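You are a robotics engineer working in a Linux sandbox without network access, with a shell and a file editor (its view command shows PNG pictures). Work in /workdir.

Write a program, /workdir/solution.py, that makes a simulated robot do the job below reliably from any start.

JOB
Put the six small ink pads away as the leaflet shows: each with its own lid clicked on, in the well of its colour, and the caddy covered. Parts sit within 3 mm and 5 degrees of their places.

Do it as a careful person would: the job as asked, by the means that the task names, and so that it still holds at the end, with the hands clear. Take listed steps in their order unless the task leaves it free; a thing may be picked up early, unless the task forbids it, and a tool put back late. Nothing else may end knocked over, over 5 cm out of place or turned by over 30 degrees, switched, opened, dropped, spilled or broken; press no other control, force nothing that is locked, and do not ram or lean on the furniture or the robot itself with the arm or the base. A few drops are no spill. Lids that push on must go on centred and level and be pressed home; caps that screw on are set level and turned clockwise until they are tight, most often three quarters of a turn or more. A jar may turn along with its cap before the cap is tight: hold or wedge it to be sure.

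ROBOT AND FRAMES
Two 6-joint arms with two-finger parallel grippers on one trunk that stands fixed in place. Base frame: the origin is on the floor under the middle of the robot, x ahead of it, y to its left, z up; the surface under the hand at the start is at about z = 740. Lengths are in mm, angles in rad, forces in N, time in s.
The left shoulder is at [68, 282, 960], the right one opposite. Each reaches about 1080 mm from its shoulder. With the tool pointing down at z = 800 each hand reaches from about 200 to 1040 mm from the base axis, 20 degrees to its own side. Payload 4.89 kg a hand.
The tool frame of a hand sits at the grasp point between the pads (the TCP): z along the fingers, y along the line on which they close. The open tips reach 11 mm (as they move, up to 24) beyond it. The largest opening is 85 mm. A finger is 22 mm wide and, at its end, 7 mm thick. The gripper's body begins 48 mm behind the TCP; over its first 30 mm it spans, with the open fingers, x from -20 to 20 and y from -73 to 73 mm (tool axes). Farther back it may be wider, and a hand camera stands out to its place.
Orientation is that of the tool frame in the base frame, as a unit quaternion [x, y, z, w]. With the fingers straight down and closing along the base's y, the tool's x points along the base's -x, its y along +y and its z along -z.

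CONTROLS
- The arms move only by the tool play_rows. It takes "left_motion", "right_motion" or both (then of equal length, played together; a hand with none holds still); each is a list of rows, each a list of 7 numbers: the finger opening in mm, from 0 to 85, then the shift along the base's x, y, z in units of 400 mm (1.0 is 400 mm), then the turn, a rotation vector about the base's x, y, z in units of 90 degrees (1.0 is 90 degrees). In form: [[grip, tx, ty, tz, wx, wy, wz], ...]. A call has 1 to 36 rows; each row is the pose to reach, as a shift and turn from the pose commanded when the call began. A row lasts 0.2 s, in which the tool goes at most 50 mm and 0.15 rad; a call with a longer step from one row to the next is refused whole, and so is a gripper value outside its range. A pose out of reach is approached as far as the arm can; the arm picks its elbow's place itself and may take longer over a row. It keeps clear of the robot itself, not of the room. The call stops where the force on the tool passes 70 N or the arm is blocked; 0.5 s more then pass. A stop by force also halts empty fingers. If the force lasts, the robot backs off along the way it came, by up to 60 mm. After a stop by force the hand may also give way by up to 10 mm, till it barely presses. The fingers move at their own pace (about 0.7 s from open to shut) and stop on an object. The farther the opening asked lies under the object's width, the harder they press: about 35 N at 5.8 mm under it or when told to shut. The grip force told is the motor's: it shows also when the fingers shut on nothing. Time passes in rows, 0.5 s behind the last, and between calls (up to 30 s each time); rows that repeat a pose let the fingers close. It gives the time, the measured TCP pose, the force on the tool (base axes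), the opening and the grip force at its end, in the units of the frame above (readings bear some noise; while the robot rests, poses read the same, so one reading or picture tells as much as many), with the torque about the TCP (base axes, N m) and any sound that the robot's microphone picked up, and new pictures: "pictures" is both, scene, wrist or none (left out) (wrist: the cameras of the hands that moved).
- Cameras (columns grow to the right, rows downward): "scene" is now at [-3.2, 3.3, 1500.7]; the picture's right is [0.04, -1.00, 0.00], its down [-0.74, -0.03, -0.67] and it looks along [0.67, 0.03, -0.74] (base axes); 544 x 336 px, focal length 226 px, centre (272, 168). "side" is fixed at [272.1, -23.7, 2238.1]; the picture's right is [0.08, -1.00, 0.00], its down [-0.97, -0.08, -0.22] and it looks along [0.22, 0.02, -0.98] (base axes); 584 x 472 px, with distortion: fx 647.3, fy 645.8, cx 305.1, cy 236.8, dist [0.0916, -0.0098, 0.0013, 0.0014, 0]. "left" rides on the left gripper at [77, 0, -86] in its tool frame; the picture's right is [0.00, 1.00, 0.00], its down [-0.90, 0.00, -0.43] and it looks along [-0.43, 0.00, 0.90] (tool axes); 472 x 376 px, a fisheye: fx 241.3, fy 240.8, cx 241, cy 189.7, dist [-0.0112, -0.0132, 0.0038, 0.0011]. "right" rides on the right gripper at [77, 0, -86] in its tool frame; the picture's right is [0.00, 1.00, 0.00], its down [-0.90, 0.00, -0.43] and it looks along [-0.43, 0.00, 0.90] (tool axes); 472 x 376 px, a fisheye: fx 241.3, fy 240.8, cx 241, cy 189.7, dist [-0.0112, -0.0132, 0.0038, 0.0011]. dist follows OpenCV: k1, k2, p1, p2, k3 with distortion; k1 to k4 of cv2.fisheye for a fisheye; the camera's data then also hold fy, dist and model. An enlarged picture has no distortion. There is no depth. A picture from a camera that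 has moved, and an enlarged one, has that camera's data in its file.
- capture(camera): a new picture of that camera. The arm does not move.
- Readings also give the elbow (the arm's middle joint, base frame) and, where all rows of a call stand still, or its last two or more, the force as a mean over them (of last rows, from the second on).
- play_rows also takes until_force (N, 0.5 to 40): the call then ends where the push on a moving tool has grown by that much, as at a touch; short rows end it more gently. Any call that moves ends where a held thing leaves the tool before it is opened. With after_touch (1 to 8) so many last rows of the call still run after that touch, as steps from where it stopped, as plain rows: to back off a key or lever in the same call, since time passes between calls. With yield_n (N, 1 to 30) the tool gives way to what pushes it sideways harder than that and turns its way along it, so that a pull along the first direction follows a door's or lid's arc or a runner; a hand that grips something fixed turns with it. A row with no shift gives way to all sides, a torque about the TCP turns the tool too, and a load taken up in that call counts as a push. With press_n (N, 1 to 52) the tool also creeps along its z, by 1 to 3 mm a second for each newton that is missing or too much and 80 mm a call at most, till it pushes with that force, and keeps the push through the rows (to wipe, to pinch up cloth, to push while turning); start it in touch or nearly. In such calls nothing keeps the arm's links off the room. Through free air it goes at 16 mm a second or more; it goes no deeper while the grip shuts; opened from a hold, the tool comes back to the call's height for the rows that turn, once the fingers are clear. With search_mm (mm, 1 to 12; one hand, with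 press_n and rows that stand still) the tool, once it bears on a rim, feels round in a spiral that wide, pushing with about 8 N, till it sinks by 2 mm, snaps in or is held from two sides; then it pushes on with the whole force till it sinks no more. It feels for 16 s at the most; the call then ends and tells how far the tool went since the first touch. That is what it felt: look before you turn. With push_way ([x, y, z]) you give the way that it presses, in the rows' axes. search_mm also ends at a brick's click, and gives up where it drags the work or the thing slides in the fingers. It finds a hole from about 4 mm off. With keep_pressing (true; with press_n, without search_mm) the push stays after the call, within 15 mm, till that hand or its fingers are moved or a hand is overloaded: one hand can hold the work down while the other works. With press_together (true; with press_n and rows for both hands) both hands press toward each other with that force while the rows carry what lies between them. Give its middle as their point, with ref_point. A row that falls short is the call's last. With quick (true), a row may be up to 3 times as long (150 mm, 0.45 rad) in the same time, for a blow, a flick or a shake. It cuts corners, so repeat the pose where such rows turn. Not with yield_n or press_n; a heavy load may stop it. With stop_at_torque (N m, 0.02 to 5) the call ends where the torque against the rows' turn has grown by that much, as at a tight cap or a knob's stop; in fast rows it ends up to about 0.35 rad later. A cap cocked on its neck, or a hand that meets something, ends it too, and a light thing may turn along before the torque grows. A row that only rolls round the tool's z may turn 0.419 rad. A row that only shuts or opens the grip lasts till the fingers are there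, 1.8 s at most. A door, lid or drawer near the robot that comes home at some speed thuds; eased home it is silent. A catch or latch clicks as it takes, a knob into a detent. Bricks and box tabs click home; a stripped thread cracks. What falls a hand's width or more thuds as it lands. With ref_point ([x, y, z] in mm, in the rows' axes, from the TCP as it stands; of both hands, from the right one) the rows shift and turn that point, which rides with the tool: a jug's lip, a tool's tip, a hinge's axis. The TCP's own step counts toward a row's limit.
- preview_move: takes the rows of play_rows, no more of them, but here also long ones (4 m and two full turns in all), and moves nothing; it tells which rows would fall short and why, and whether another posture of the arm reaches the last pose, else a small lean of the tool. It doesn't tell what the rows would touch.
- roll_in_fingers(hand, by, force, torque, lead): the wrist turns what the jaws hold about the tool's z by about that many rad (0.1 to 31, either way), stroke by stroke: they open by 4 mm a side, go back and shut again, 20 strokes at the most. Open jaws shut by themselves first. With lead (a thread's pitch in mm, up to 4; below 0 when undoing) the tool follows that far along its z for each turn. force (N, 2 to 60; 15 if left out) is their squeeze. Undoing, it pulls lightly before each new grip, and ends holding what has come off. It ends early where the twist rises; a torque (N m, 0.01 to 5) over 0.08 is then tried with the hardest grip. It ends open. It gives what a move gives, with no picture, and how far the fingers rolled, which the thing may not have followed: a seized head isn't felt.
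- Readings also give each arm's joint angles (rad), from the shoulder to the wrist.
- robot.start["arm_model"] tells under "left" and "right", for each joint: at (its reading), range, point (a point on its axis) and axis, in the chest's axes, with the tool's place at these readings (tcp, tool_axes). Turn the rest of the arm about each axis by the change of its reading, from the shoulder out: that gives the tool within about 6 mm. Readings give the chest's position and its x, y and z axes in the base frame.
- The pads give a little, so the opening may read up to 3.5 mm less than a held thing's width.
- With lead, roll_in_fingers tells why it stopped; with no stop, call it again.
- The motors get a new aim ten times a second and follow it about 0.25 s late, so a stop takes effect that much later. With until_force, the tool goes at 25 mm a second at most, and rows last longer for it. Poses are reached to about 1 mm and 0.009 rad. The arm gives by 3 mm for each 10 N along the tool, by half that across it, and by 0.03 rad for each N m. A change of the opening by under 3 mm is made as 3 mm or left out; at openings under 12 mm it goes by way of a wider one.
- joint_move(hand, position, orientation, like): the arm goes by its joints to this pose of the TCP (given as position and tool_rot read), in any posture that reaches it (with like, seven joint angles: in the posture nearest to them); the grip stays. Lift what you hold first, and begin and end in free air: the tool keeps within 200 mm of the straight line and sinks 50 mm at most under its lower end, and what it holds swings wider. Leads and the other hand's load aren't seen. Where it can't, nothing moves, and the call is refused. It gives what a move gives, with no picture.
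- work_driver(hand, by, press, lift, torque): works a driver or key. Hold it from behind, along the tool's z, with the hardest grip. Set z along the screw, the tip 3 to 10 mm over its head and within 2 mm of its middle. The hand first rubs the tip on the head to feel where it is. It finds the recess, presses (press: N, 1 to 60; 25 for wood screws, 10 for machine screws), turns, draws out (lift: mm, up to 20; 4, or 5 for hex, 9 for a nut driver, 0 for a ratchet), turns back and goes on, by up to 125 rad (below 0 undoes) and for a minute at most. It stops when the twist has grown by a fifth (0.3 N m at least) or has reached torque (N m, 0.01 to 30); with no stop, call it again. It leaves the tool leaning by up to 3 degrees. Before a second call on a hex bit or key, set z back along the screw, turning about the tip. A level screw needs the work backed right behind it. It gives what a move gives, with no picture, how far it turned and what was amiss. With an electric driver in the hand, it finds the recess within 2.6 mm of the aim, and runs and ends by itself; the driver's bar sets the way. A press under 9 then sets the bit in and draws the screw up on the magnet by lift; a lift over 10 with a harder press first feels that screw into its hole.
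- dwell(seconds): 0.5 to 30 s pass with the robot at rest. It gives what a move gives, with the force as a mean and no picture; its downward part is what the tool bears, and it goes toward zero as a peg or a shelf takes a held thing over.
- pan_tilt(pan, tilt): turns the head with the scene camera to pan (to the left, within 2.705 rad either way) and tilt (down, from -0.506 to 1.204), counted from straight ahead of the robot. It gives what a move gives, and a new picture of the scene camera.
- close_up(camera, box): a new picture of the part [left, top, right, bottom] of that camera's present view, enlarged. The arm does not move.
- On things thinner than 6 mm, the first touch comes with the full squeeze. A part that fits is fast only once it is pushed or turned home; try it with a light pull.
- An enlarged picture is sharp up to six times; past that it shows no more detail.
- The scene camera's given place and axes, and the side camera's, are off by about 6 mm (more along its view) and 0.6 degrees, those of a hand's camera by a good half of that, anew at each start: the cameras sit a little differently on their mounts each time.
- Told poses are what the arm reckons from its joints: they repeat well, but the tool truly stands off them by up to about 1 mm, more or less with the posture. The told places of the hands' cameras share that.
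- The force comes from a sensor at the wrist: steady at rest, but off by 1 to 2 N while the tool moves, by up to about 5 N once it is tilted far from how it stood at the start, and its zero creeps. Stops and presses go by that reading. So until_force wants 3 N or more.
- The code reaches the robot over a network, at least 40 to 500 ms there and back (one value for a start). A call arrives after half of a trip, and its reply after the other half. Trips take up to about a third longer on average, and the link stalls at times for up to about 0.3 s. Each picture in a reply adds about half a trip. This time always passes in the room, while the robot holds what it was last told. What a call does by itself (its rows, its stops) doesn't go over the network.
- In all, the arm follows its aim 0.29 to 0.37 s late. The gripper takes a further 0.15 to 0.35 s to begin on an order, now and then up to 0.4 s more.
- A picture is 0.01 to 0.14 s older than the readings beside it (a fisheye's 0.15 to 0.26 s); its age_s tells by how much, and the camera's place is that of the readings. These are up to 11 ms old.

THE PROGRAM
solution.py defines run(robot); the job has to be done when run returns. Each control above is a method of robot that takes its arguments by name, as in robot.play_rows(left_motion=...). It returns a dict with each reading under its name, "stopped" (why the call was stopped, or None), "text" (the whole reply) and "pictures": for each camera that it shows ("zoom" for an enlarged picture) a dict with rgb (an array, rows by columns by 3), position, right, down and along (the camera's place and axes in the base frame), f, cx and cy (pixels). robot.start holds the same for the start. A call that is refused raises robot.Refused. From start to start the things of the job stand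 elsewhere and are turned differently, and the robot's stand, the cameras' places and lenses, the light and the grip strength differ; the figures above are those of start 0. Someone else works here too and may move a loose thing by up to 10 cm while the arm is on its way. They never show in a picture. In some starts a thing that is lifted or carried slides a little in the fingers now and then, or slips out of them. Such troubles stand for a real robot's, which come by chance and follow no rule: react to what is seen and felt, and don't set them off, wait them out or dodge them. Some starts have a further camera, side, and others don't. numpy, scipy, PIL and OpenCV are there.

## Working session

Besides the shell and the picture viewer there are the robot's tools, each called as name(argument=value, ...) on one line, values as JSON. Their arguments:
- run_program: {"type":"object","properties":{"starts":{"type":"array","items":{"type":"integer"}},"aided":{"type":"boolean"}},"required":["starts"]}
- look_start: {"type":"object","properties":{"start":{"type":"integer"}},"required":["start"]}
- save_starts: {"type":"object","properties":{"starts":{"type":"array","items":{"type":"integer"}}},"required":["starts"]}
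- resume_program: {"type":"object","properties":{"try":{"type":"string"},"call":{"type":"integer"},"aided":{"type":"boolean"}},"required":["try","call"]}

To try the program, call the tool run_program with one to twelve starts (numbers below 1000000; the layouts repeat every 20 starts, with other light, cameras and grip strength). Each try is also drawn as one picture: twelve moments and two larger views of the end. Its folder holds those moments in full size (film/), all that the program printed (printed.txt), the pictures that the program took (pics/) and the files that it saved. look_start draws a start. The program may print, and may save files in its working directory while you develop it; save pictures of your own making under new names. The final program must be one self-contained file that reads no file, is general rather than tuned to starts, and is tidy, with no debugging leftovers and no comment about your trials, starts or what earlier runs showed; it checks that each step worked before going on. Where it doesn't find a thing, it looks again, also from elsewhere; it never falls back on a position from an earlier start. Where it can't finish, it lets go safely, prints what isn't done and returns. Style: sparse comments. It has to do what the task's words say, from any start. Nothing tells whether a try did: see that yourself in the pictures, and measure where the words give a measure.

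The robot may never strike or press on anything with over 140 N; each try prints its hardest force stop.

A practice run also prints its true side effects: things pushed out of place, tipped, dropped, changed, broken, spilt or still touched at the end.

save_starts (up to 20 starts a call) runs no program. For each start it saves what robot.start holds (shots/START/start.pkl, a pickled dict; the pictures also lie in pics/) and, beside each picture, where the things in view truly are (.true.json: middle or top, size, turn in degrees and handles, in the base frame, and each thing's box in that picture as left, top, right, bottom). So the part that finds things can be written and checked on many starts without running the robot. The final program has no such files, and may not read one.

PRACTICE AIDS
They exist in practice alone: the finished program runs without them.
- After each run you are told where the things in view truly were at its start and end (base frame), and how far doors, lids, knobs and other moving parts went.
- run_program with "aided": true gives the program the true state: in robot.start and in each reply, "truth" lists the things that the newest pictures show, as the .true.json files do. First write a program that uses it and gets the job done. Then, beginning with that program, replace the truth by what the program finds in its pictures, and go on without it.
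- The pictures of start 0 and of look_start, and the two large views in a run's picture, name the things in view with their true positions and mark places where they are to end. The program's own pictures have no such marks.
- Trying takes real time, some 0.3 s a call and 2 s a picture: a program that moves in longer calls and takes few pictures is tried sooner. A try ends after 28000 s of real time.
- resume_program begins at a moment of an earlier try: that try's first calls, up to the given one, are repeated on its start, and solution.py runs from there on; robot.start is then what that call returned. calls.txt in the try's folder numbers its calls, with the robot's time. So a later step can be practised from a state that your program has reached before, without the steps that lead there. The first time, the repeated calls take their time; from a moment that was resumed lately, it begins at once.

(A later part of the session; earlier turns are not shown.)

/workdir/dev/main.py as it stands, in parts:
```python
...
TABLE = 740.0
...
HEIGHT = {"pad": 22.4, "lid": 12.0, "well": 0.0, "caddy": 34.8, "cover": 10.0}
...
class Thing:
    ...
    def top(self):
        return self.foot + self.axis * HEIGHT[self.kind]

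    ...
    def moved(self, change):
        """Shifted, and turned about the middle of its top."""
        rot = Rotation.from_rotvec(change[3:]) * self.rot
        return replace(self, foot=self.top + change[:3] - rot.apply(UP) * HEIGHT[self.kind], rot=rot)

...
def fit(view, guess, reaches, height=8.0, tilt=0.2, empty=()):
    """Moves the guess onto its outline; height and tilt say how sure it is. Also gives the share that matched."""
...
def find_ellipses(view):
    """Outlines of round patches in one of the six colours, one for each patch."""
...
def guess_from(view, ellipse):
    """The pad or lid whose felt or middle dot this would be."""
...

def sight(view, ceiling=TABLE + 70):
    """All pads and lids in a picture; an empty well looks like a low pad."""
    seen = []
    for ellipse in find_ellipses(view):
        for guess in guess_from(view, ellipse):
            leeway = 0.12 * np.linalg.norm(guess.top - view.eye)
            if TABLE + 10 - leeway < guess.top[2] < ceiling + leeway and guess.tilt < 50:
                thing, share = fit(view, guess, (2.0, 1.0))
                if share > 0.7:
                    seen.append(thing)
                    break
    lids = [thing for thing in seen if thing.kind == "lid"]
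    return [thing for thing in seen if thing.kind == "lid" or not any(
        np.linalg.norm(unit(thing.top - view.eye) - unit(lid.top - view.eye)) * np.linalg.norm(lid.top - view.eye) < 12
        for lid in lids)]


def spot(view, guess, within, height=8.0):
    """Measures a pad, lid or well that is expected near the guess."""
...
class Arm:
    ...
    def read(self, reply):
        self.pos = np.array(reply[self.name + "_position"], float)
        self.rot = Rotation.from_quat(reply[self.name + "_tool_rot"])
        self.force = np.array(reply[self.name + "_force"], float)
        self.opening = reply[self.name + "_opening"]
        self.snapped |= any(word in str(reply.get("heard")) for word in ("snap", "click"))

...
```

```bash
cd /workdir && sed -n '420,$p' dev/main.py; cat dev/util.py dev/mont.py
```

```text
    pixels = view.project(grid)
    grey = cv2.GaussianBlur(brightness(view.sample(pixels)), (0, 0), 1.5)
    ring = cv2.circle(np.zeros((29, 29), np.uint8), (14, 14), 14, 1)
    darkness = cv2.erode(grey, ring) / (grey + 10) * view.shows(pixels)
    peaks = np.argwhere((darkness == cv2.dilate(darkness, np.ones((15, 15)))) & (darkness > 1.1))
    inner, outer = (np.vstack(box_sides(HALF_BOX + d, HEIGHT["cover"])) for d in (-7, 7))
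    best, found = 0.55, None
    for peak, foot in product(sorted(peaks, key=lambda p: -darkness[tuple(p)])[:5], feet):
        ray = grid[tuple(peak)] - view.eye
        middle = view.eye + ray * (foot + KNOB_TOP - 12 - view.eye[2]) / ray[2] - (KNOB_TOP - 12) * UP

        def contrast(cover):
            a, b = (brightness(view.colours(cover.at(points))) + 10 for points in (inner, outer))
            return np.clip(np.log(a / b), -0.1, 0.3).mean()

        guess = max((Thing("cover", "", middle, about_z(yaw)) for yaw in range(-90, 90, 3)), key=contrast)
        cover, share = fit(view, guess, (14, 8, 4, 2, 1))
        if share > best and cover.tilt < 25 and has_knob(view, cover):
            best, found = share, cover
    return found


def calibrate(pictures, caddy):
    """The camera's mount and the caddy that best explain several views of the empty caddy."""
    slack = np.array([8, 8, 8, 0.01, 0.01, 0.01, 20, 20, 10, 0.01, 0.01, 0.2])
    x = np.zeros(12)
    for reach in (7, 5, 3, 2, 1, 1):
        traces = [trace(View(picture, x[:6]), caddy.moved(x[6:]), reach, HUES) for picture in pictures]

        def all_misses(x):
            return np.concatenate([misses(View(picture, x[:6]), caddy.moved(x[6:]), traced)
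                                   for picture, traced in zip(pictures, traces)])

        x = least_squares(lambda x: np.r_[all_misses(x), x / slack], x, x_scale=slack,
                          loss="cauchy", f_scale=0.4 * reach, max_nfev=15).x
    share = min(np.mean(np.abs(misses(View(picture, x[:6]), caddy.moved(x[6:]), traced)) < 1.0)
                for picture, traced in zip(pictures, traces))
    return x[:6], caddy.moved(x[6:]), share


# ---------------------------------------------------------------- moving

def hand_points(opening):
    """Points on the outside of the fingers, their links and the camera, in the tool frame."""
    fingers = [(x * wide, side * (opening / 2 + out), TIP - back)
               for back, out, wide in ((0, 0, 11), (0, 7, 11), (9, 13, 11), (25, 13, 11), (42, 16, 14), (44, 32, 14))
               for x in (-1, 0, 1) for side in (-1, 1)]
    camera = [(77 + x, y, -70) for x in (-20, 0, 20) for y in (-25, 0, 25)]
    return np.array(fingers + camera)


class Arm:
    def __init__(self, robot, name):
        self.robot, self.name, self.side = robot, name, 1 if name == "left" else -1
        self.pivot = np.add(robot.start["chest position"], robot.start["arm_model"][name]["point"][0])
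        self.mount = np.zeros(6)
        self.grip = 85.0
        self.held = None
        self.snapped = False
        self.read(robot.start)
        self.aim, self.aim_rot = self.pos, self.rot
        self.first = View(robot.start["pictures"][name], self.mount), self.pos, self.rot

    def read(self, reply):
        self.pos = np.array(reply[self.name + "_position"], float)
        self.rot = Rotation.from_quat(reply[self.name + "_tool_rot"])
        self.force = np.array(reply[self.name + "_force"], float)
        self.opening = reply[self.name + "_opening"]
        self.snapped |= any(word in str(reply.get("heard")) for word in ("snap", "click"))

    def spare_reach(self, pos, rot):
        """How much farther upper arm and forearm could stretch at this pose."""
        along = rot.apply(UP)
        wrist = pos - 242 * along - self.pivot
        heading = np.arctan2(wrist[1], wrist[0]) + self.side * np.arcsin(134 / max(np.hypot(*wrist[:2]), 135))
        out = np.array([np.cos(heading), np.sin(heading), 0])
        link = unit(np.cross(np.cross(UP, out), along))
        end = wrist - 100 * link * np.sign(link @ out)
        return min(817 - np.hypot(end @ out, end[2]), pos[1] * self.side + 280)

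    def move(self, *legs, grip=None, step=40.0, rest=0, touch=None):
        """Goes through (position, rotation) pairs; tells whether it got to the end."""
        self.grip = self.grip if grip is None else float(grip)
        poses, (pos, rot) = [], (self.aim, self.aim_rot)
        for goal, goal_rot in legs:
            turn = (goal_rot * rot.inv()).as_rotvec()
            count = int(np.ceil(max(np.linalg.norm(goal - pos) / step, np.linalg.norm(turn) / 0.13)))
            poses += [(pos + (goal - pos) * k / count, Rotation.from_rotvec(turn * k / count) * rot)
                      for k in range(1, count + 1)]
            pos, rot = goal, goal_rot
        poses += [(pos, rot)] * max(rest, not poses)
        return all(self.play(poses[i:i + 36], touch) for i in range(0, len(poses), 36))

    def play(self, poses, touch):
        rows = [[self.grip, *((pos - self.aim) / 400).tolist(),
                 *((rot * self.aim_rot.inv()).as_rotvec() / (np.pi / 2)).tolist()] for pos, rot in poses]
        reply = self.robot.play_rows(**{self.name + "_motion": rows}, **({"until_force": touch} if touch else {}))
        self.read(reply)
        # Rows count from the commanded pose, which the noisy readings only nudge unless the call ended early.
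        self.aim, self.aim_rot = poses[-1]
        miss, turn = self.pos - self.aim, (self.rot * self.aim_rot.inv()).as_rotvec()
        pressing = self.force[2] > 3 and not reply["stopped"]
        if not pressing:
            self.aim = self.aim + miss * np.where(np.abs(miss) > 1.5, 1.0, 0.2)
            self.aim_rot = Rotation.from_rotvec(turn * (1.0 if np.linalg.norm(turn) > 0.02 else 0.2)) * self.aim_rot
        if self.held and self.opening < WIDTH[self.held.kind] - 6:
            self.held = None
            raise Dropped
        return not reply["stopped"] and (pressing or (np.linalg.norm(miss) < 3 and np.linalg.norm(turn) < 0.03))

    def shift(self, by, **options):
        return self.move((self.aim + by, self.aim_rot), **options)

    def feel_to(self, pos):
        """Goes slowly towards pos; tells whether it touched something."""
        far = np.linalg.norm(pos - self.aim) > 25
        return not self.move((pos, self.aim_rot), step=4.0 if far else 2.0, touch=4.0)

    def travel(self, pos, rot, safe, grip=None):
        """Up to the safe height, across and down; tells whether it got there."""
        for _ in range(2):
            here, there = (np.array([*p[:2], max(p[2], safe)]) for p in (self.aim, pos))
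            near = apart(self.aim, pos) < 20 and degrees_between(rot, self.aim_rot) < 10
            legs = [] if near else [(here, self.aim_rot), (there, rot)]
            if self.move(*legs, (pos, rot), grip=grip, step=30.0 if self.held else 42.0, rest=2):
                return True
        return False

    def picture(self, around=None):
        """The whole view of the hand's camera, or an enlarged one that holds these points."""
        if around is not None:
            view, pos, rot = self.first
            pixels = view.project(pos + (rot * self.rot.inv()).apply(around - self.pos))
            middle, half = (pixels.max(0) + pixels.min(0)) / 2, np.maximum(np.ptp(pixels, axis=0) / 2, 40)
            box = np.clip([middle - half, middle + half], 0, view.rgb.shape[1::-1])
            if np.ptp(box, axis=0).min() > 30:
                reply = self.robot.close_up(camera=self.name, box=[int(v) for v in box.ravel()])
                return reply["pictures"]["zoom"]
        return self.robot.capture(camera=self.name)["pictures"][self.name]

    def look(self, around=None):
        return View(self.picture(around), self.mount)

    def take(self, thing):
        """Notes where a thing sits in the fingers."""
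        self.held = replace(thing, foot=self.rot.inv().apply(thing.foot - self.pos), rot=self.rot.inv() * thing.rot)

    def load(self):
        return replace(self.held, foot=self.pos + self.rot.apply(self.held.foot), rot=self.rot * self.held.rot)

    def pose_for(self, foot, yaw):
        """The pose that stands the held thing level at foot."""
        rot = hand_rot(yaw, LEAN)
        rot = tilt_to(rot.apply(self.held.axis)).inv() * rot
        return foot - rot.apply(self.held.foot), rot

    @property
    def yaw(self):
        x, y, _ = self.aim_rot.apply([0, 1, 0])
        return np.degrees(np.arctan2(-x, y))

    def let_go(self):
        width, self.held = WIDTH[self.held.kind], None
        self.move(grip=width + 7)


@dataclass
class Grasp:
    arm: Arm
    pos: np.ndarray
    rot: Rotation
    opening: float
    hover: np.ndarray


def grasp_pose(thing, yaw, lean):
    """The pose with the fingers' lower corner just above what the thing stands in."""
    rot = tilt_to(thing.axis) * hand_rot(yaw, lean)
    contact = thing.foot + thing.axis * (TIP_ABOVE_FOOT[thing.kind] + 7 * np.sin(np.radians(lean)))
    return contact - rot.apply([4, 0, TIP]), rot


# ---------------------------------------------------------------- the job

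class Job:
    def __init__(self, robot):
        self.robot = robot
        self.arms = [Arm(robot, "left"), Arm(robot, "right")]
        self.active = None
        self.caddy = None
        self.things = {}
        self.done = set()
        self.snags = []

    # ------------------------------------------------------------ places

    @property
    def floor(self):
        return self.caddy.foot[2] if self.caddy else TABLE + 14

    @property
    def safe(self):
        return self.floor + HEIGHT["caddy"] + 52

    def seat(self, kind, colour):
        """Where a thing's foot belongs."""
        if kind == "cover":
            return self.caddy.at([0, 0, HEIGHT["caddy"] - LIP])
        return self.caddy.at([*WELLS[colour], SHOULDER if kind == "lid" else 0])

    def is_seated(self, thing):
        seat = self.seat(thing.kind, thing.colour)
        return apart(thing.foot, seat) < 4 and abs(thing.foot[2] - seat[2]) < 2.5 and thing.tilt < 4

    def others(self, thing):
        known = [other for key, other in self.things.items() if key != (thing.kind, thing.colour)]
        return [other for other in known + self.snags + [self.caddy] if apart(other.foot, thing.foot) < 320]

    def set_caddy(self, caddy):
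        self.caddy = caddy
        for key in self.done:
            self.things[key] = Thing(*key, self.seat(*key))

    def use(self, arm):
        if self.active not in (arm, None):
            self.park(self.active)
        self.active = arm
        return arm

    def park(self, arm):
        arm.travel(np.array([450.0, 520 * arm.side, TABLE + 280]), hand_rot(0, 0), self.safe)

    def go_look(self, arm, pos, rot):
        """Goes as near to a viewing pose as the arm reaches well."""
        for _ in range(60):
            if arm.spare_reach(pos, rot) > 15:
                break
            pos = pos + 8 * unit((arm.pivot - pos) * [1, 1, 0])
        return self.use(arm).travel(pos, rot, self.safe, grip=None if arm.held else 85)

    # ------------------------------------------------------------ finding

    def scan(self, arm, turned=False):
        """Pictures of the arm's half of the table."""
        stops = ([(560, 420, 50, 0), (740, 380, -50, 0), (720, 140, 50, 0), (520, 120, -50, 0)] if turned else
                 [(540, 340, 0, 0), (730, 340, 0, 8), (710, 80, 0, 8), (540, 80, 0, 0)])
        pictures = []
        for x, y, yaw, lean in stops:
            self.go_look(arm, np.array([x, y * arm.side, TABLE + 220]), hand_rot(yaw, lean))
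            pictures.append(arm.picture())
        return pictures

    def note(self, views):
        """Updates the map from wide views."""
        groups = []
        for view in views:
            for thing in sight(view):
                entry = (np.linalg.norm(thing.top - view.eye), thing, hue_of(view, thing))
                group = next((g for g in groups if g[0][1].kind == thing.kind and apart(g[0][1].top, thing.top) < 25), None)
                groups.append([entry]) if group is None else group.append(entry)
        for kind in ("pad", "lid"):
            found = [min(group, key=lambda entry: entry[0])[1:] for group in groups if group[0][1].kind == kind]
            costs = np.array([[abs(wrap(hue - wanted)) + 15 * (kind == "pad" and self.over_well(thing))
                               for wanted in HUES.values()] for thing, hue in found]).reshape(-1, 6)
            for i, j in zip(*linear_sum_assignment(np.minimum(costs, 35))):
                key, thing = (kind, list(HUES)[j]), found[i][0]
                empty_well = kind == "pad" and self.over_well(thing) and thing.foot[2] < self.floor - 8
                if costs[i, j] < 35 and key not in self.done and not empty_well:
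                    self.things[key] = replace(thing, colour=key[1])

    def over_well(self, thing):
        return apart(thing.top, self.seat("pad", thing.colour)) < 10

    def note_cover(self, views, feet):
        for view in views:
            cover = find_cover(view, feet)
            if cover:
                self.things["cover", ""] = cover
                return

    def survey(self, turned):
        views = [View(picture, arm.mount) for arm in self.arms for picture in self.scan(arm, turned)]
        self.note(views)
        return views

    def get_ready(self):
        self.park(self.arms[1])
        scans = []
        for arm in self.arms:
            for attempt in range(4):
                pictures = self.scan(arm, turned=attempt % 2)
                scans += [(picture, arm) for picture in pictures]
                for picture in pictures:
                    self.caddy = match_caddy(sight(View(picture, arm.mount)), self.floor) or self.caddy
                if self.caddy and self.calibrate(arm):
                    break
            else:
                raise Trouble("the caddy isn't to be seen clearly")
        views = [View(picture, arm.mount) for picture, arm in scans]
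        self.note(views)
        self.note_cover(views[::-1], [self.floor - BOTTOM])

    def calibrate(self, arm):
        pictures = []
        for back, up, yaw, lean in ((60, 130, 0, 25), (25, 125, 65 * arm.side, 0), (25, 125, -65 * arm.side, 0), (40, 150, 0, -5)):
            self.go_look(arm, self.caddy.foot + [-back, 0, up], hand_rot(yaw, lean))
            pictures.append(arm.picture(self.caddy.bounds(0)))
        rough = match_caddy(sight(View(pictures[-1], arm.mount)), self.floor) or self.caddy
        mount, caddy, share = calibrate(pictures, rough)
        print(f"{arm.name} mount {np.round(mount * [1, 1, 1, 1e3, 1e3, 1e3], 2).tolist()} caddy {caddy.foot.round(1)} {caddy.yaw:.1f} share {share:.2f}")
        if share < 0.55:
            return False
        arm.mount = mount
        self.caddy = caddy.with_axis(UP) if caddy.tilt < 1 else caddy
        return True

    def find_caddy(self, arm):
        """Measures the caddy anew, looking from further places until it is found."""
< truncated lines 319-365 >
...in."""
        others, width = self.others(thing), WIDTH[thing.kind]
        ground = thing.foot[2] - RADIUS * np.sin(np.radians(thing.tilt))
        best, choice = -np.inf, None
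        for yaw, lean in product(range(-110, 111, 10), (LEAN, 0, 28)):
            pos, rot = grasp_pose(thing, yaw, lean)
            hover = pos + HOVER * thing.axis
            for opening in (width + 16, width + 8):
                points = pos + rot.apply(hand_points(opening))
                room = min([other.gap(points) for other in others] + [8])
                fit_score = (4 * room + 20 * min(room - 1, 0) + 20 * min(points[:, 2].min() - ground - 1.5, 0)
                             + opening / 2 - abs(yaw) / 15 - thing.tilt * abs(rot.apply([0, 1, 0])[2]) * 2)
                if thing.kind == "cover":
                    fit_score -= abs(self.cover_yaws(thing, yaw)[0]) / 15 + abs(wrap(yaw - thing.yaw, 180)) / 15
                for arm in self.arms:
                    spare = min(arm.spare_reach(pos, rot), arm.spare_reach(hover, rot))
                    if spare < 6:
                        continue
                    score = fit_score + min(spare, 30) / 3
                    if lean == LEAN:
                        to_seat = self.reaches_seat(arm, thing, yaw)
                        score += 20 + (20 + min(to_seat, 30) / 3 if to_seat > 10 else 0)
                    if arm is self.active:
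                        score += 2 + 2 * (abs(yaw - arm.yaw) < 5)
                    if score > best:
                        best, choice = score, Grasp(arm, pos, rot, opening, hover)
        if choice is None:
            raise Trouble("it lies out of reach")
        return choice

    def measure(self, arm, thing):
        """A close look at a loose thing; None if it isn't there."""
        if thing.kind == "cover":
            view = arm.look()
            cover, share = fit(view, thing, (10, 5, 2, 1))
            return settle(view, cover, UP, 1) if share > 0.5 and has_knob(view, cover) else None
        view = arm.look(thing.bounds(10))
        seen = spot(view, thing, 25)
        if seen is None or (seen.foot[2] < self.floor - 8 and self.over_well(seen)):
            return None
        print(f"   saw {seen} at {seen.foot.round(1)} tilt {seen.tilt:.1f} hue {hue_of(view, seen):.0f}")
        return settle(view, seen, UP, 3) if name_of(hue_of(view, seen)) == thing.colour else None

    def approach(self, kind, colour):
        """Brings a hand over the thing and returns its grasp, planned from a fresh look."""
        key, fresh = (kind, colour), False
        for _ in range(10):
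            if key not in self.things:
                self.search(*key)
            grasp = self.plan_grasp(self.things[key])
            arm = grasp.arm
            if (fresh and arm is self.active and np.linalg.norm(grasp.hover - arm.aim) < 15
                    and degrees_between(grasp.rot, arm.aim_rot) < 12):
                return grasp
            self.use(arm).travel(grasp.hover, grasp.rot, self.safe, grip=grasp.opening)
            seen = self.measure(arm, self.things[key])
            fresh = seen is not None
            if fresh:
                self.things[key] = seen
            else:
                self.search(*key)
        raise Trouble("it can't be measured")

    def pick(self, thing, grasp):
        """Takes the thing and lifts it; tells whether it is in the fingers."""
        arm, width = grasp.arm, WIDTH[thing.kind]
        arm.move((grasp.pos + 35 * thing.axis, grasp.rot), grip=grasp.opening)
        arm.feel_to(grasp.pos)
        if np.linalg.norm(arm.pos - grasp.pos) > 3:
            print(f"   snag at {(arm.pos - grasp.pos).round(1)}")
            self.snags += [Thing("lid", "", grasp.pos + grasp.rot.apply([0, side * (grasp.opening / 2 + 20), TIP + 4]))
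                           for side in (-1, 1)]
        else:
            arm.move(grip=width - 10)
            print(f"   shut {arm.opening}")
            if abs(arm.opening - width) < 4:
                arm.take(thing)
                arm.move((grasp.hover, grasp.rot), step=20.0)
                return True
            arm.move(grip=grasp.opening)
        arm.move((grasp.hover, grasp.rot))
        return False

    # ------------------------------------------------------------ putting

    def plan_release(self, arm, foot):
        """The hand's yaw with most room and reach for standing the held pad or lid at foot; None if there is none."""
        others = self.others(replace(arm.held, foot=foot))
        best, choice = -np.inf, None
        for yaw in range(-60, 61, 5):
            pos, rot = arm.pose_for(foot, yaw)
            points = pos + rot.apply(hand_points(2 * RADIUS + 7))
            room = min([other.gap(points) for other in others] + [4])
            spare = min(arm.spare_reach(pos, rot), arm.spare_reach(pos + HOVER * UP, rot))
            score = 4 * room + min(spare, 30) / 5 - abs(yaw) / 20
            if spare > 6 and score > best:
                best, choice = score, yaw
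        return choice

    def free_spot(self, arm):
        """A clear place near the caddy's front that both hands reach."""
        load = arm.load()
        others = [thing for key, thing in self.things.items() if key != (load.kind, load.colour)] + [self.caddy]
        wanted = self.caddy.foot - [150, 0, BOTTOM]

        def cost(foot):
            room = min(thing.gap(foot[None]) for thing in others) - RADIUS
            pos, rot = grasp_pose(replace(load, foot=foot, rot=LEVEL), 0, LEAN)
            spare = min(a.spare_reach(pos + HOVER * UP, rot) for a in self.arms)
            return 20 * max(35 - room, 0) + 20 * max(20 - spare, 0) + apart(foot, wanted) + abs(foot[0] - wanted[0])

        return min((wanted + [dx, dy, 0] for dx in range(-240, 31, 15) for dy in range(-240, 241, 15)), key=cost)

    def set_down(self, arm, foot=None, yaw=0.0):
        """Stands the held thing on a free place, to be taken anew."""
        foot = self.free_spot(arm) if foot is None else foot
        pos, rot = arm.pose_for(foot, yaw)
        arm.travel(pos + HOVER * UP, rot, self.safe)
        arm.feel_to(pos - 12 * UP)
        load = arm.load()
        print(f"   set down {load} at {load.foot.round(1)}")
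        self.things[load.kind, load.colour] = load
        arm.let_go()
        arm.shift(HOVER * UP)

    def sight_seat(self, arm):
        """One look at the held pad or lid and at what it goes into; gives the latter's foot."""
        load = arm.load()
        target = Thing("well" if load.kind == "pad" else "pad", load.colour, self.seat("pad", load.colour))
        view = arm.look(np.vstack([load.bounds(0), target.bounds(5)]))
        seen = spot(view, load, 20)
        if seen is not None:
            print(f"   in hand {(seen.foot - load.foot).round(2)} tilt {seen.tilt:.1f}", end="")
            seen = settle(view, seen, load.axis, 2)
            print(f" -> {(seen.foot - load.foot).round(2)}")
            arm.take(seen)
        found = spot(view, target, 25, height=0.4)
        if found is None or name_of(hue_of(view, found)) != load.colour:
            return None
        print(f"   target off {(found.foot - target.foot).round(2)}")
        self.set_caddy(replace(self.caddy, foot=self.caddy.foot + (found.foot - target.foot) * [1, 1, 0]))
        return found.foot

    def insert(self, arm):
        """Lowers the held pad into its well, or the lid onto its pad; tells whether it got there."""
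        kind, colour = arm.held.kind, arm.held.colour
        for _ in range(4):
            yaw = self.plan_release(arm, self.seat(kind, colour))
            if yaw is None:
                return False
            pos, rot = arm.pose_for(self.seat(kind, colour), yaw)
            arm.travel(pos + HOVER * UP, rot, self.safe)
            foot = self.sight_seat(arm)
            if foot is None:
                self.find_caddy(arm)
                continue
            pos, rot = arm.pose_for(foot + (SHOULDER if kind == "lid" else 0) * UP, yaw)
            if degrees_between(rot, arm.aim_rot) > 3:
                continue
            arm.move((pos + 30 * UP, rot), (pos + 14 * UP, rot), step=15.0)
            arm.feel_to(pos - 4 * UP)
            print(f"   touch {(arm.pos - pos).round(1)} yaw {yaw}")
            if arm.pos[2] - pos[2] < (3.5 if kind == "pad" else 2.3):
                return True
            arm.shift(HOVER * UP)
        return False

    def press(self, arm, limit):
        """Pushes down in small steps until the lid snaps, the force is reached or the hand sinks."""
        start = arm.aim
        for _ in range(12):
            if arm.snapped or arm.force[2] > limit or arm.pos[2] < start[2] - 4:
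                break
            arm.shift(-3 * UP)
        print(f"   pressed {arm.force} sank {arm.pos[2] - start[2]:.1f} snapped {arm.snapped}")
        arm.move((np.array([*start[:2], arm.pos[2]]), arm.aim_rot))

    def press_from_above(self, arm, lid):
        rot = hand_rot(arm.yaw, LEAN)
        pos = lid.top - rot.apply([11, 0, 23.8])
        arm.move((pos + 30 * UP, rot), grip=0)
        arm.move(rest=4)
        arm.feel_to(pos - 4 * UP)
        self.press(arm, 46)
        arm.shift(HOVER * UP)

    def put_part(self, kind, colour):
        key = (kind, colour)
        grasp = self.approach(*key)
        arm, thing = grasp.arm, self.things[key]
        arm.snapped = False
        if not self.is_seated(thing):
            if not self.pick(thing, grasp):
                return False
            lean = np.degrees(np.arccos(-arm.held.axis[2]))
            if abs(lean - LEAN) > 5 or not self.insert(arm):
                self.set_down(arm)
                return False
            if kind == "lid":
                self.press(arm, 24)
            self.things[key] = replace(arm.load(), foot=self.seat(*key))
            arm.let_go()
            arm.shift(HOVER * UP, rest=2)
            thing = self.measure(arm, self.things[key])
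        if kind == "lid" and thing and self.is_seated(thing) and not arm.snapped:
            self.press_from_above(arm, thing)
            thing = self.measure(arm, thing)
        if thing:
            self.things[key] = thing
        return bool(thing) and self.is_seated(thing)

    def put_cover(self):
        key = ("cover", "")
        if key not in self.things:
            self.search(*key)
        self.find_caddy(self.plan_grasp(self.things[key]).arm)
        grasp = self.approach(*key)
        arm, cover = grasp.arm, self.things[key]
        taken_at = arm.yaw
        print(f"   cover at {cover.foot.round(1)} yaw {cover.yaw:.1f} tilt {cover.tilt:.1f}; caddy {self.caddy.foot.round(1)} yaw {self.caddy.yaw:.1f}")
        if not self.pick(cover, grasp):
            return False
        arm.move(rest=2)
        seen, share = fit(arm.look(), arm.load(), (5, 3, 1.5, 1))
        print(f"   in hand {(seen.foot - arm.load().foot).round(2)} yaw {seen.yaw - arm.load().yaw:.2f} tilt {seen.tilt:.1f} share {share:.2f}")
        if share > 0.4:
            arm.take(seen)
        yaw = self.cover_yaws(arm.load(), arm.yaw)[0]
        pos, rot = arm.pose_for(self.seat(*key), yaw)
        arm.travel(pos + 30 * UP, rot, self.safe + 10)
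        arm.picture()
        arm.feel_to(pos - 4 * UP)
        print(f"   touch {(arm.pos - pos).round(1)} yaw {yaw:.1f}")
        if arm.pos[2] - pos[2] > 1.8:
            arm.shift(30 * UP)
            self.set_down(arm, cover.foot, taken_at)
            return False
        self.things[key] = arm.load()
        arm.let_go()
        arm.shift(HOVER * UP)
        self.go_look(arm, self.caddy.foot + [-35, 0, 170], hand_rot(0, 5))
        cover = self.measure(arm, self.things[key])
        if cover:
            print(f"   cover off {(cover.foot - self.seat(*key)).round(1)} tilt {cover.tilt:.1f}")
            self.things[key] = cover
        return bool(cover) and self.is_seated(cover)

    def put(self, kind, colour):
        key = (kind, colour)
        self.snags = []
        for _ in range(10):
            try:
                print(f"{colour} {kind}")
                if self.put_cover() if kind == "cover" else self.put_part(*key):
                    self.done.add(key)
                    return
            except Dropped:
                print(f"the {colour} {kind} slipped out of the fingers")
                arm = self.active
                self.things[key] = replace(self.things[key], foot=np.array([*arm.pos[:2], self.floor]), rot=LEVEL)
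                arm.shift(max(self.safe - arm.aim[2], 0) * UP)
                self.search(*key)
        raise Trouble("it wouldn't go in")

    def work(self):
        self.get_ready()
        for key, thing in sorted(self.things.items()):
            print("map", thing, thing.foot.round(), round(thing.tilt))
        for kind in ("pad", "lid"):
            for colour in HUES:
                self.put(kind, colour)
        self.put("cover", "")

    def withdraw(self):
        for arm in self.arms:
            if arm.held:
                self.set_down(arm)
            self.park(arm)


def run(robot):
    job = Job(robot)
    try:
        job.work()
    except (Trouble, robot.Refused) as trouble:
        print("Not finished:", trouble)
    job.withdraw()
import sys,json,glob,pickle,re,os
sys.path.insert(0,'/workdir/dev')
from main import *
from mont import mont
np.set_printoptions(precision=2,suppress=True,linewidth=200)
def loadpic(f):
    f=f.replace('.png','');d=json.load(open(f+'.json'))
    d={k:(np.array(v) if isinstance(v,list) else v) for k,v in d.items()}
    d['rgb']=cv2.imread(f+'.png')[:,:,::-1].copy();return d
def mounts(run):
    m={}
    for l in open(run+'/printed.txt'):
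        r=re.match(r'(left|right) mount (\[.*?\])',l)
        if r:m[r[1]]=np.array(eval(r[2]))/[1,1,1,1e3,1e3,1e3]
    return m
def draw(v,things,empty=(),s=2):
    im=cv2.resize(v.rgb[:,:,::-1],None,fx=s,fy=s)
    for t in things:
        if t is None: continue
        for P,m in outline(t,v,empty):
            for u in v.project(t.at(P)): cv2.circle(im,(int((u[0]+.5)*s),int((u[1]+.5)*s)),1,(255,0,255),-1)
        u=v.project(t.top);cv2.putText(im,f'{t.colour[:1]}{t.kind[0]}{t.foot[2]:.0f}',(int(u[0]*s)+12,int(u[1]*s)-12),0,.6,(0,0,0),2)
    return im
import sys,cv2,numpy as np
def mont(out,files,cols=3,w=472):
    ims=[]
    for f in files:
        im=cv2.imread(f) if isinstance(f,str) else f
        s=w/max(im.shape[:2]); im=cv2.resize(im,None,fx=s,fy=s,interpolation=cv2.INTER_AREA if s<1 else cv2.INTER_CUBIC)
        ims.append((im,f if isinstance(f,str) else ''))
    H=max(i.shape[0] for i,_ in ims);o=[]
    for im,n in ims:
        c=np.zeros((H,w,3),np.uint8);c[:im.shape[0],:im.shape[1]]=im[:H,:w]
        cv2.putText(c,n.split('/')[-1][:-4],(3,14),0,.5,(255,0,255),1);o.append(c)
    while len(o)%cols:o.append(np.zeros_like(o[0]))
    cv2.imwrite(out,np.vstack([np.hstack(o[i:i+cols]) for i in range(0,len(o),cols)]))
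if __name__=='__main__':
    mont(sys.argv[1],sys.argv[4:],int(sys.argv[2]),int(sys.argv[3]))
```

```bash
cd /workdir && sed -n '734,790p' dev/main.py; ls runs shots/0 shots/0/pics; nproc; free -g
```

```text
        return True

    def find_caddy(self, arm):
        """Measures the caddy anew, looking from further places until it is found."""
        empty = [colour for colour in HUES if ("pad", colour) not in self.done]
        for back, aside, up in ((35, 0, 140), (60, 0, 220), (60, 110, 200), (60, -110, 200), (170, 0, 220)):
            self.go_look(arm, self.caddy.foot + [-back, aside, up], hand_rot(0, 5))
            view = arm.look()
            for guess in filter(None, (match_caddy(sight(view), self.floor), self.caddy)):
                caddy, share = fit(view, guess, (7, 4, 2, 1), height=0.5, tilt=0.002, empty=empty)
                if share > 0.55:
                    self.set_caddy(caddy)
                    return
        raise Trouble("the caddy isn't to be seen")

    def search(self, kind, colour):
        """Looks for a thing round its last known place, then all over the table."""
        key, last = (kind, colour), self.things.pop((kind, colour), None)
        feet = [self.floor - BOTTOM, self.floor + 12, self.floor + 28]
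        looks = [] if last is None else [(0, 170, 0), (-40, 170, 60), (-40, 170, -60)]
        for ahead, up, yaw in looks:
            pos = np.array([last.foot[0] + ahead, last.foot[1], self.floor + up])
            arm = max(self.arms, key=lambda a: min(a.spare_reach(pos, hand_rot(yaw, 5)), 20) + 5 * (a is self.active))
            self.go_look(arm, pos, hand_rot(yaw, 5))
            view = arm.look()
            self.note_cover([view], feet) if kind == "cover" else self.note([view])
            if key in self.things:
                return
        for turned in (False, True):
            views = self.survey(turned)
            if kind == "cover":
                self.note_cover(views, feet)
            if key in self.things:
                return
        raise Trouble("it isn't to be seen")

    # ------------------------------------------------------------ taking

    def cover_yaws(self, cover, yaw):
        """The hand's yaws that line the cover up with the caddy, if it is taken at this yaw."""
        turned = wrap(yaw + self.caddy.yaw - cover.yaw, 180)
        return [turned]

    def reaches_seat(self, arm, thing, yaw):
        standing = replace(thing, foot=self.seat(thing.kind, thing.colour), rot=LEVEL)
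        yaws = self.cover_yaws(thing, yaw) if thing.kind == "cover" else (0, -20 * arm.side)
        poses = [grasp_pose(standing, y, LEAN) for y in yaws]
        return max(arm.spare_reach(pos + HOVER * UP, rot) for pos, rot in poses)

    def plan_grasp(self, thing):
        """The grasp with room for the fingers that, if it can be, also serves for putting the thing in."""
        others, width = self.others(thing), WIDTH[thing.kind]
        ground = thing.foot[2] - RADIUS * np.sin(np.radians(thing.tilt))
        best, choice = -np.inf, None
        for yaw, lean in product(range(-110, 111, 10), (LEAN, 0, 28)):
            pos, rot = grasp_pose(thing, yaw, lean)
            hover = pos + HOVER * thing.axis
runs:
002_start0
003_start0
004_start0
005_start0
006_start0
007_start0

shots/0:
pics
start.pkl

shots/0/pics:
000_left.json
000_left.png
000_left.true.json
000_right.json
000_right.png
000_right.true.json
000_scene.json
000_scene.png
000_scene.true.json
000_side.json
000_side.png
000_side.true.json
2
               total        used        free      shared  buff/cache   available
Mem:               3           0           3           0           0           3
Swap:              0           0           0
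```

```bash
cd /workdir && python - <<'E'
import re
s=open('dev/main.py').read()
s=s.replace("found = spot(view, target, 25, height=0.4)","found = spot(view, target, 25, height=1e-3)")
s=s.replace('''def sight(view, ceiling=TABLE + 70):
    """All pads and lids in a picture; an empty well looks like a low pad."""
    seen = []
    for ellipse in find_ellipses(view):
        for guess in guess_from(view, ellipse):
            leeway = 0.12 * np.linalg.norm(guess.top - view.eye)
            if TABLE + 10 - leeway < guess.top[2] < ceiling + leeway and guess.tilt < 50:
                thing, share = fit(view, guess, (2.0, 1.0))
                if share > 0.7:
                    seen.append(thing)
                    break
''','''def sight(view, ceiling=TABLE + 70):
    """All pads and lids in a picture; an empty well looks like a low pad."""
    seen = []
    for ellipse in find_ellipses(view):
        for guess in guess_from(view, ellipse):
            leeway = 0.12 * np.linalg.norm(guess.top - view.eye)
            if TABLE + 10 - leeway < guess.top[2] < ceiling + leeway and guess.tilt < 50:
                thing, share = fit(view, guess, (2.0, 1.0))
                if share > 0.7:
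                    ray = thing.top - view.eye
                    z = np.clip(thing.top[2], TABLE + 13, TABLE + 12 + HEIGHT[thing.kind])
                    seen.append(thing.moved(np.r_[ray * (z - thing.top[2]) / ray[2], 0, 0, 0]))
                    break
''')
open('dev/main.py','w').write(s)
E
cp dev/main.py solution.py
```

```text
(no output)
```

run_program(starts=[0], aided=true)

```text
start 0: the program ran to its end; ended at 457 s after 296 calls; force stops 0; side effects: none; picture: runs/008_start0/film.png
truly, at the start (base frame, mm): ink caddy middle [820.0, -50.0, 768.0], turned -90.0 degrees; small ink pad middle [805.0, 342.0, 759.0], turned -120.0 degrees; small ink pad middle [797.0, 121.0, 759.0], turned -155.0 degrees; small ink pad middle [874.0, 376.0, 759.0], turned 149.0 degrees; small ink pad middle [867.0, 103.0, 759.0], turned -71.0 degrees; small ink pad middle [778.0, 216.0, 759.0], turned 7.0 degrees; small ink pad middle [538.0, 56.0, 751.0], turned 30.0 degrees; caddy cover middle [818.0, -315.0, 764.0], turned 89.0 degrees; small ink lid middle [651.0, 15.0, 754.0], turned -43.0 degrees; small ink lid middle [466.0, 142.0, 746.0], turned -11.0 degrees; small ink lid middle [567.0, -232.0, 746.0], turned -39.0 degrees; small ink lid middle [646.0, -345.0, 754.0], turned 163.0 degrees; small ink lid middle [701.0, -229.0, 754.0], turned 1.0 degrees; small ink lid middle [581.0, -154.0, 752.0], turned -164.0 degrees; brown project board middle [760.0, -50.0, 744.0], turned -90.0 degrees
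truly, at the end (base frame, mm): ink caddy middle [820.0, -50.0, 768.0], turned -90.0 degrees; small ink pad middle [805.0, 342.0, 759.0], turned -120.0 degrees; small ink pad middle [797.0, 121.0, 759.0], turned -155.0 degrees; small ink pad middle [874.0, 376.0, 759.0], turned 149.0 degrees; small ink pad middle [867.0, 103.0, 759.0], turned -72.0 degrees; small ink pad middle [778.0, 216.0, 759.0], turned 7.0 degrees; small ink pad middle [672.0, -66.0, 759.0], turned 29.0 degrees; caddy cover middle [818.0, -315.0, 764.0], turned 89.0 degrees; small ink lid middle [651.0, 15.0, 754.0], turned -43.0 degrees; small ink lid middle [466.0, 142.0, 746.0], turned -11.0 degrees; small ink lid middle [567.0, -232.0, 746.0], turned -39.0 degrees; small ink lid middle [646.0, -345.0, 754.0], turned 163.0 degrees; small ink lid middle [701.0, -229.0, 754.0], turned 1.0 degrees; small ink lid middle [581.0, -154.0, 752.0], turned -164.0 degrees; folded teal t-shirt middle [695.0, -632.0, 771.0], turned -89.0 degrees; folded teal t-shirt middle [698.0, -628.0, 750.0], turned -91.0 degrees
 0.5 -> [ 0.05 -0.15  0.32]
   in hand [ 1.26  0.37 -0.81] tilt 0.8 -> [ 0.31  0.36 -0.3 ]
   in hand [ 1.61  0.32 -1.  ] tilt 1.1 -> [ 0.49 -0.17 -0.29]
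   set down purple pad at [669.5 -65.3 748.6]
purple pad
   saw purple pad at [669.8 -65.3 748.5] tilt 0.3 hue 269
   shut 39.7
   in hand [ 1.15  0.17 -0.77] tilt 1.3 -> [-0.08 -0.37 -0.04]
   in hand [ 1.52  0.22 -0.55] tilt 1.0 -> [0.44 0.23 0.05]
   in hand [ 1.44  0.58 -0.84] tilt 1.4 -> [ 0.26  0.1  -0.13]
   in hand [ 0.73 -0.28 -0.25] tilt 0.7 -> [-0.22 -0.32  0.27]
   set down purple pad at [669.7 -65.4 748.6]
purple pad
   saw purple pad at [670.5 -65.4 748.2] tilt 0.4 hue 269
   shut 39.7
   in hand [-0.01 -0.11 -0.17] tilt 0.7 -> [-0.86 -0.11  0.28]
   in hand [ 1.3   0.03 -0.48] tilt 1.0 -> [0.31 0.03 0.05]
   in hand [ 1.19  1.02 -1.09] tilt 1.4 -> [-0.2   0.32 -0.22]
   in hand [ 1.6   0.32 -0.89] tilt 0.9 -> [ 0.38 -0.28 -0.12]
   set down purple pad at [669.1 -65.1 748.5]
purple pad
   saw purple pad at [670.1 -65.2 747.9] tilt 0.4 hue 269
   shut 39.7
   in hand [ 0.01 -0.45 -0.06] tilt 0.8 -> [-1.   -0.48  0.49]
   in hand [ 0.99  0.5  -0.19] tilt 0.6 -> [0.25 0.45 0.21]
   in hand [ 0.95 -0.16 -0.75] tilt 0.9 -> [-0.12 -0.2  -0.17]
   in hand [ 0.86  0.1  -0.45] tilt 0.6 -> [ 0.19  0.08 -0.09]
   set down purple pad at [669.9 -65.2 748.9]
purple pad
   saw purple pad at [670.7 -65.  747.9] tilt 0.4 hue 269
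   shut 39.7
   in hand [ 0.39 -0.19  0.05] tilt 1.1 -> [-0.58 -0.15  0.56]
   in hand [ 1.11  0.35 -0.43] tilt 1.0 -> [-0.18  0.31  0.28]
   in hand [ 0.67 -0.15 -0.9 ] tilt 0.7 -> [-0.15 -0.17 -0.47]
   in hand [ 0.97  0.13 -0.24] tilt 1.1 -> [-0.2   0.08  0.4 ]
   set down purple pad at [669.8 -65.2 749.2]
purple pad
   saw purple pad at [669.9 -65.1 748.6] tilt 0.2 hue 269
   shut 39.7
   in hand [ 0.8   0.46 -0.42] tilt 0.7 -> [-0.26  0.44  0.18]
   in hand [ 1.23 -0.07 -0.46] tilt 0.6 -> [ 0.48 -0.08 -0.05]
   in hand [ 0.33 -0.05 -0.62] tilt 0.9 -> [-0.81  0.    0.02]
   in hand [ 1.23  0.09 -0.48] tilt 0.9 -> [0.31 0.09 0.02]
   set down purple pad at [669.7 -64.8 749. ]
purple pad
   saw purple pad at [670.3 -65.1 748.5] tilt 0.3 hue 269
   shut 39.7
   in hand [ 0.44  0.37 -0.36] tilt 0.7 -> [-0.43  0.35  0.12]
   in hand [ 1.9   0.49 -1.11] tilt 1.1 -> [ 0.71 -0.08 -0.34]
   in hand [ 0.5   0.2  -0.53] tilt 0.7 -> [-0.23  0.19 -0.13]
   in hand [ 0.94  0.47 -0.19] tilt 0.8 -> [-0.23  0.43  0.47]
   set down purple pad at [669.8 -65.3 748.8]
Not finished: it wouldn't go in
```

```bash
cd /workdir && head -30 runs/008_start0/printed.txt; ls runs/008_start0/pics | head -80 | tr '\n' ' '; head -60 runs/008_start0/calls.txt | cut -c1-160
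```

```text
left mount [0.64, -0.3, -9.42, 2.07, -4.07, -2.69] caddy [819.7 -50.  756. ] -0.0 share 0.90
right mount [4.8, 0.03, 4.1, 0.51, 3.73, 1.89] caddy [819.6 -50.  754. ] -0.1 share 0.89
map cover [ 816. -315.  748.] 0
map blue lid [ 703. -225.  741.] 9
map green lid [ 646. -345.  752.] 4
map orange lid [465. 144. 741.] 11
map purple lid [ 581. -155.  741.] 14
map red lid [651.  20. 741.] 14
map yellow lid [ 566. -231.  741.] 13
map blue pad [787. 206. 732.] 3
map green pad [882. 103. 731.] 0
map orange pad [842. -46. 752.] 1
map purple pad [538.  52. 736.] 8
map red pad [1428.  -70.  732.] 23
map yellow pad [ 832. -112.  753.] 12
purple pad
   saw purple pad at [537.4  55.7 740.4] tilt 0.2 hue 269
   shut 39.7
   in hand [ 0.35  0.26 -0.14] tilt 0.8 -> [-0.67  0.29  0.43]
   in hand [ 0.89  0.02 -0.78] tilt 0.6 -> [-0.1   0.02 -0.22]
   in hand [ 1.55  1.3  -0.65] tilt 1.2 -> [0.18 0.63 0.24]
   in hand [ 0.44 -0.1  -0.88] tilt 0.8 -> [-0.44 -0.09 -0.39]
   set down purple pad at [669.5 -65.1 748.8]
purple pad
   saw purple pad at [670.4 -65.7 748.6] tilt 0.4 hue 269
   shut 39.7
   in hand [ 0.07 -0.28 -0.74] tilt 0.7 -> [-0.83 -0.31 -0.24]
   in hand [ 1.24  0.36 -0.26] tilt 0.7 -> [0.41 0.34 0.2 ]
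   in hand [ 0.65 -0.02 -0.38] tilt 0.8 -> [-0.27 -0.04  0.13]
   in hand [ 1.78  1.17 -1.03] tilt 0.8 -> [ 0.68  0.61 -0.32]
000_left.json 000_left.png 000_right.json 000_right.png 000_scene.json 000_scene.png 000_side.json 000_side.png 003_left.json 003_left.png 006_left.json 006_left.png 009_left.json 009_left.png 011_left.json 011_left.png 014_zoom.json 014_zoom.png 016_zoom.json 016_zoom.png 019_zoom.json 019_zoom.png 021_zoom.json 021_zoom.png 025_right.json 025_right.png 027_right.json 027_right.png 030_right.json 030_right.png 032_right.json 032_right.png 035_zoom.json 035_zoom.png 037_zoom.json 037_zoom.png 040_zoom.json 040_zoom.png 042_zoom.json 042_zoom.png 045_zoom.json 045_zoom.png 053_zoom.json 053_zoom.png 055_right.json 055_right.png 057_zoom.json 057_zoom.png 060_right.json 060_right.png 062_zoom.json 062_zoom.png 065_right.json 065_right.png 067_zoom.json 067_zoom.png 069_right.json 069_right.png 077_zoom.json 077_zoom.png 084_zoom.json 084_zoom.png 087_right.json 087_right.png 089_zoom.json 089_zoom.png 091_right.json 091_right.png 094_zoom.json 094_zoom.png 096_right.json 096_right.png 098_zoom.json 098_zoom.png 101_right.json 101_right.png 108_zoom.json 108_zoom.png 115_zoom.json 115_zoom.png 1 3.0 s play_rows
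2 5.0 s play_rows
3 5.2 s capture
4 7.5 s play_rows
5 7.7 s capture
6 10.4 s play_rows
7 10.6 s capture
8 12.9 s play_rows
9 13.1 s capture
10 16.7 s play_rows
11 16.9 s close_up
12 20.2 s play_rows
13 20.4 s close_up
14 25.3 s play_rows
15 25.5 s close_up
16 28.7 s play_rows
17 28.9 s close_up
18 33.8 s play_rows
19 36.0 s play_rows
20 36.2 s capture
21 38.5 s play_rows
22 38.7 s capture
23 41.4 s play_rows
24 41.6 s capture
25 43.9 s play_rows
26 44.1 s capture
27 47.7 s play_rows
28 47.9 s close_up
29 51.2 s play_rows
30 51.4 s close_up
31 56.3 s play_rows
32 56.5 s close_up
33 59.6 s play_rows
34 59.8 s close_up
35 65.5 s play_rows
36 65.7 s close_up
37 67.2 s play_rows
38 69.8 s play_rows
39 71.4 s play_rows
40 72.9 s play_rows
41 76.5 s play_rows
42 76.6 s close_up
43 78.7 s play_rows
44 78.9 s capture
45 81.1 s play_rows
46 81.3 s close_up
47 83.3 s play_rows
48 83.5 s capture
49 86.4 s play_rows
50 86.6 s close_up
51 89.2 s play_rows
52 89.5 s capture
53 91.7 s play_rows
54 91.8 s close_up
55 93.9 s play_rows
56 94.1 s capture
57 97.1 s play_rows
58 101.0 s play_rows
59 102.7 s play_rows
60 103.9 s play_rows
```

```bash
cd /workdir && P=runs/008_start0/pics; python dev/mont.py /tmp/m.png 4 472 $P/003_left.png $P/006_left.png $P/009_left.png $P/011_left.png $P/025_right.png $P/027_right.png $P/030_right.png $P/032_right.png $P/045_zoom.png $P/053_zoom.png $P/055_right.png $P/021_zoom.png
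```

```text
(no output)
```

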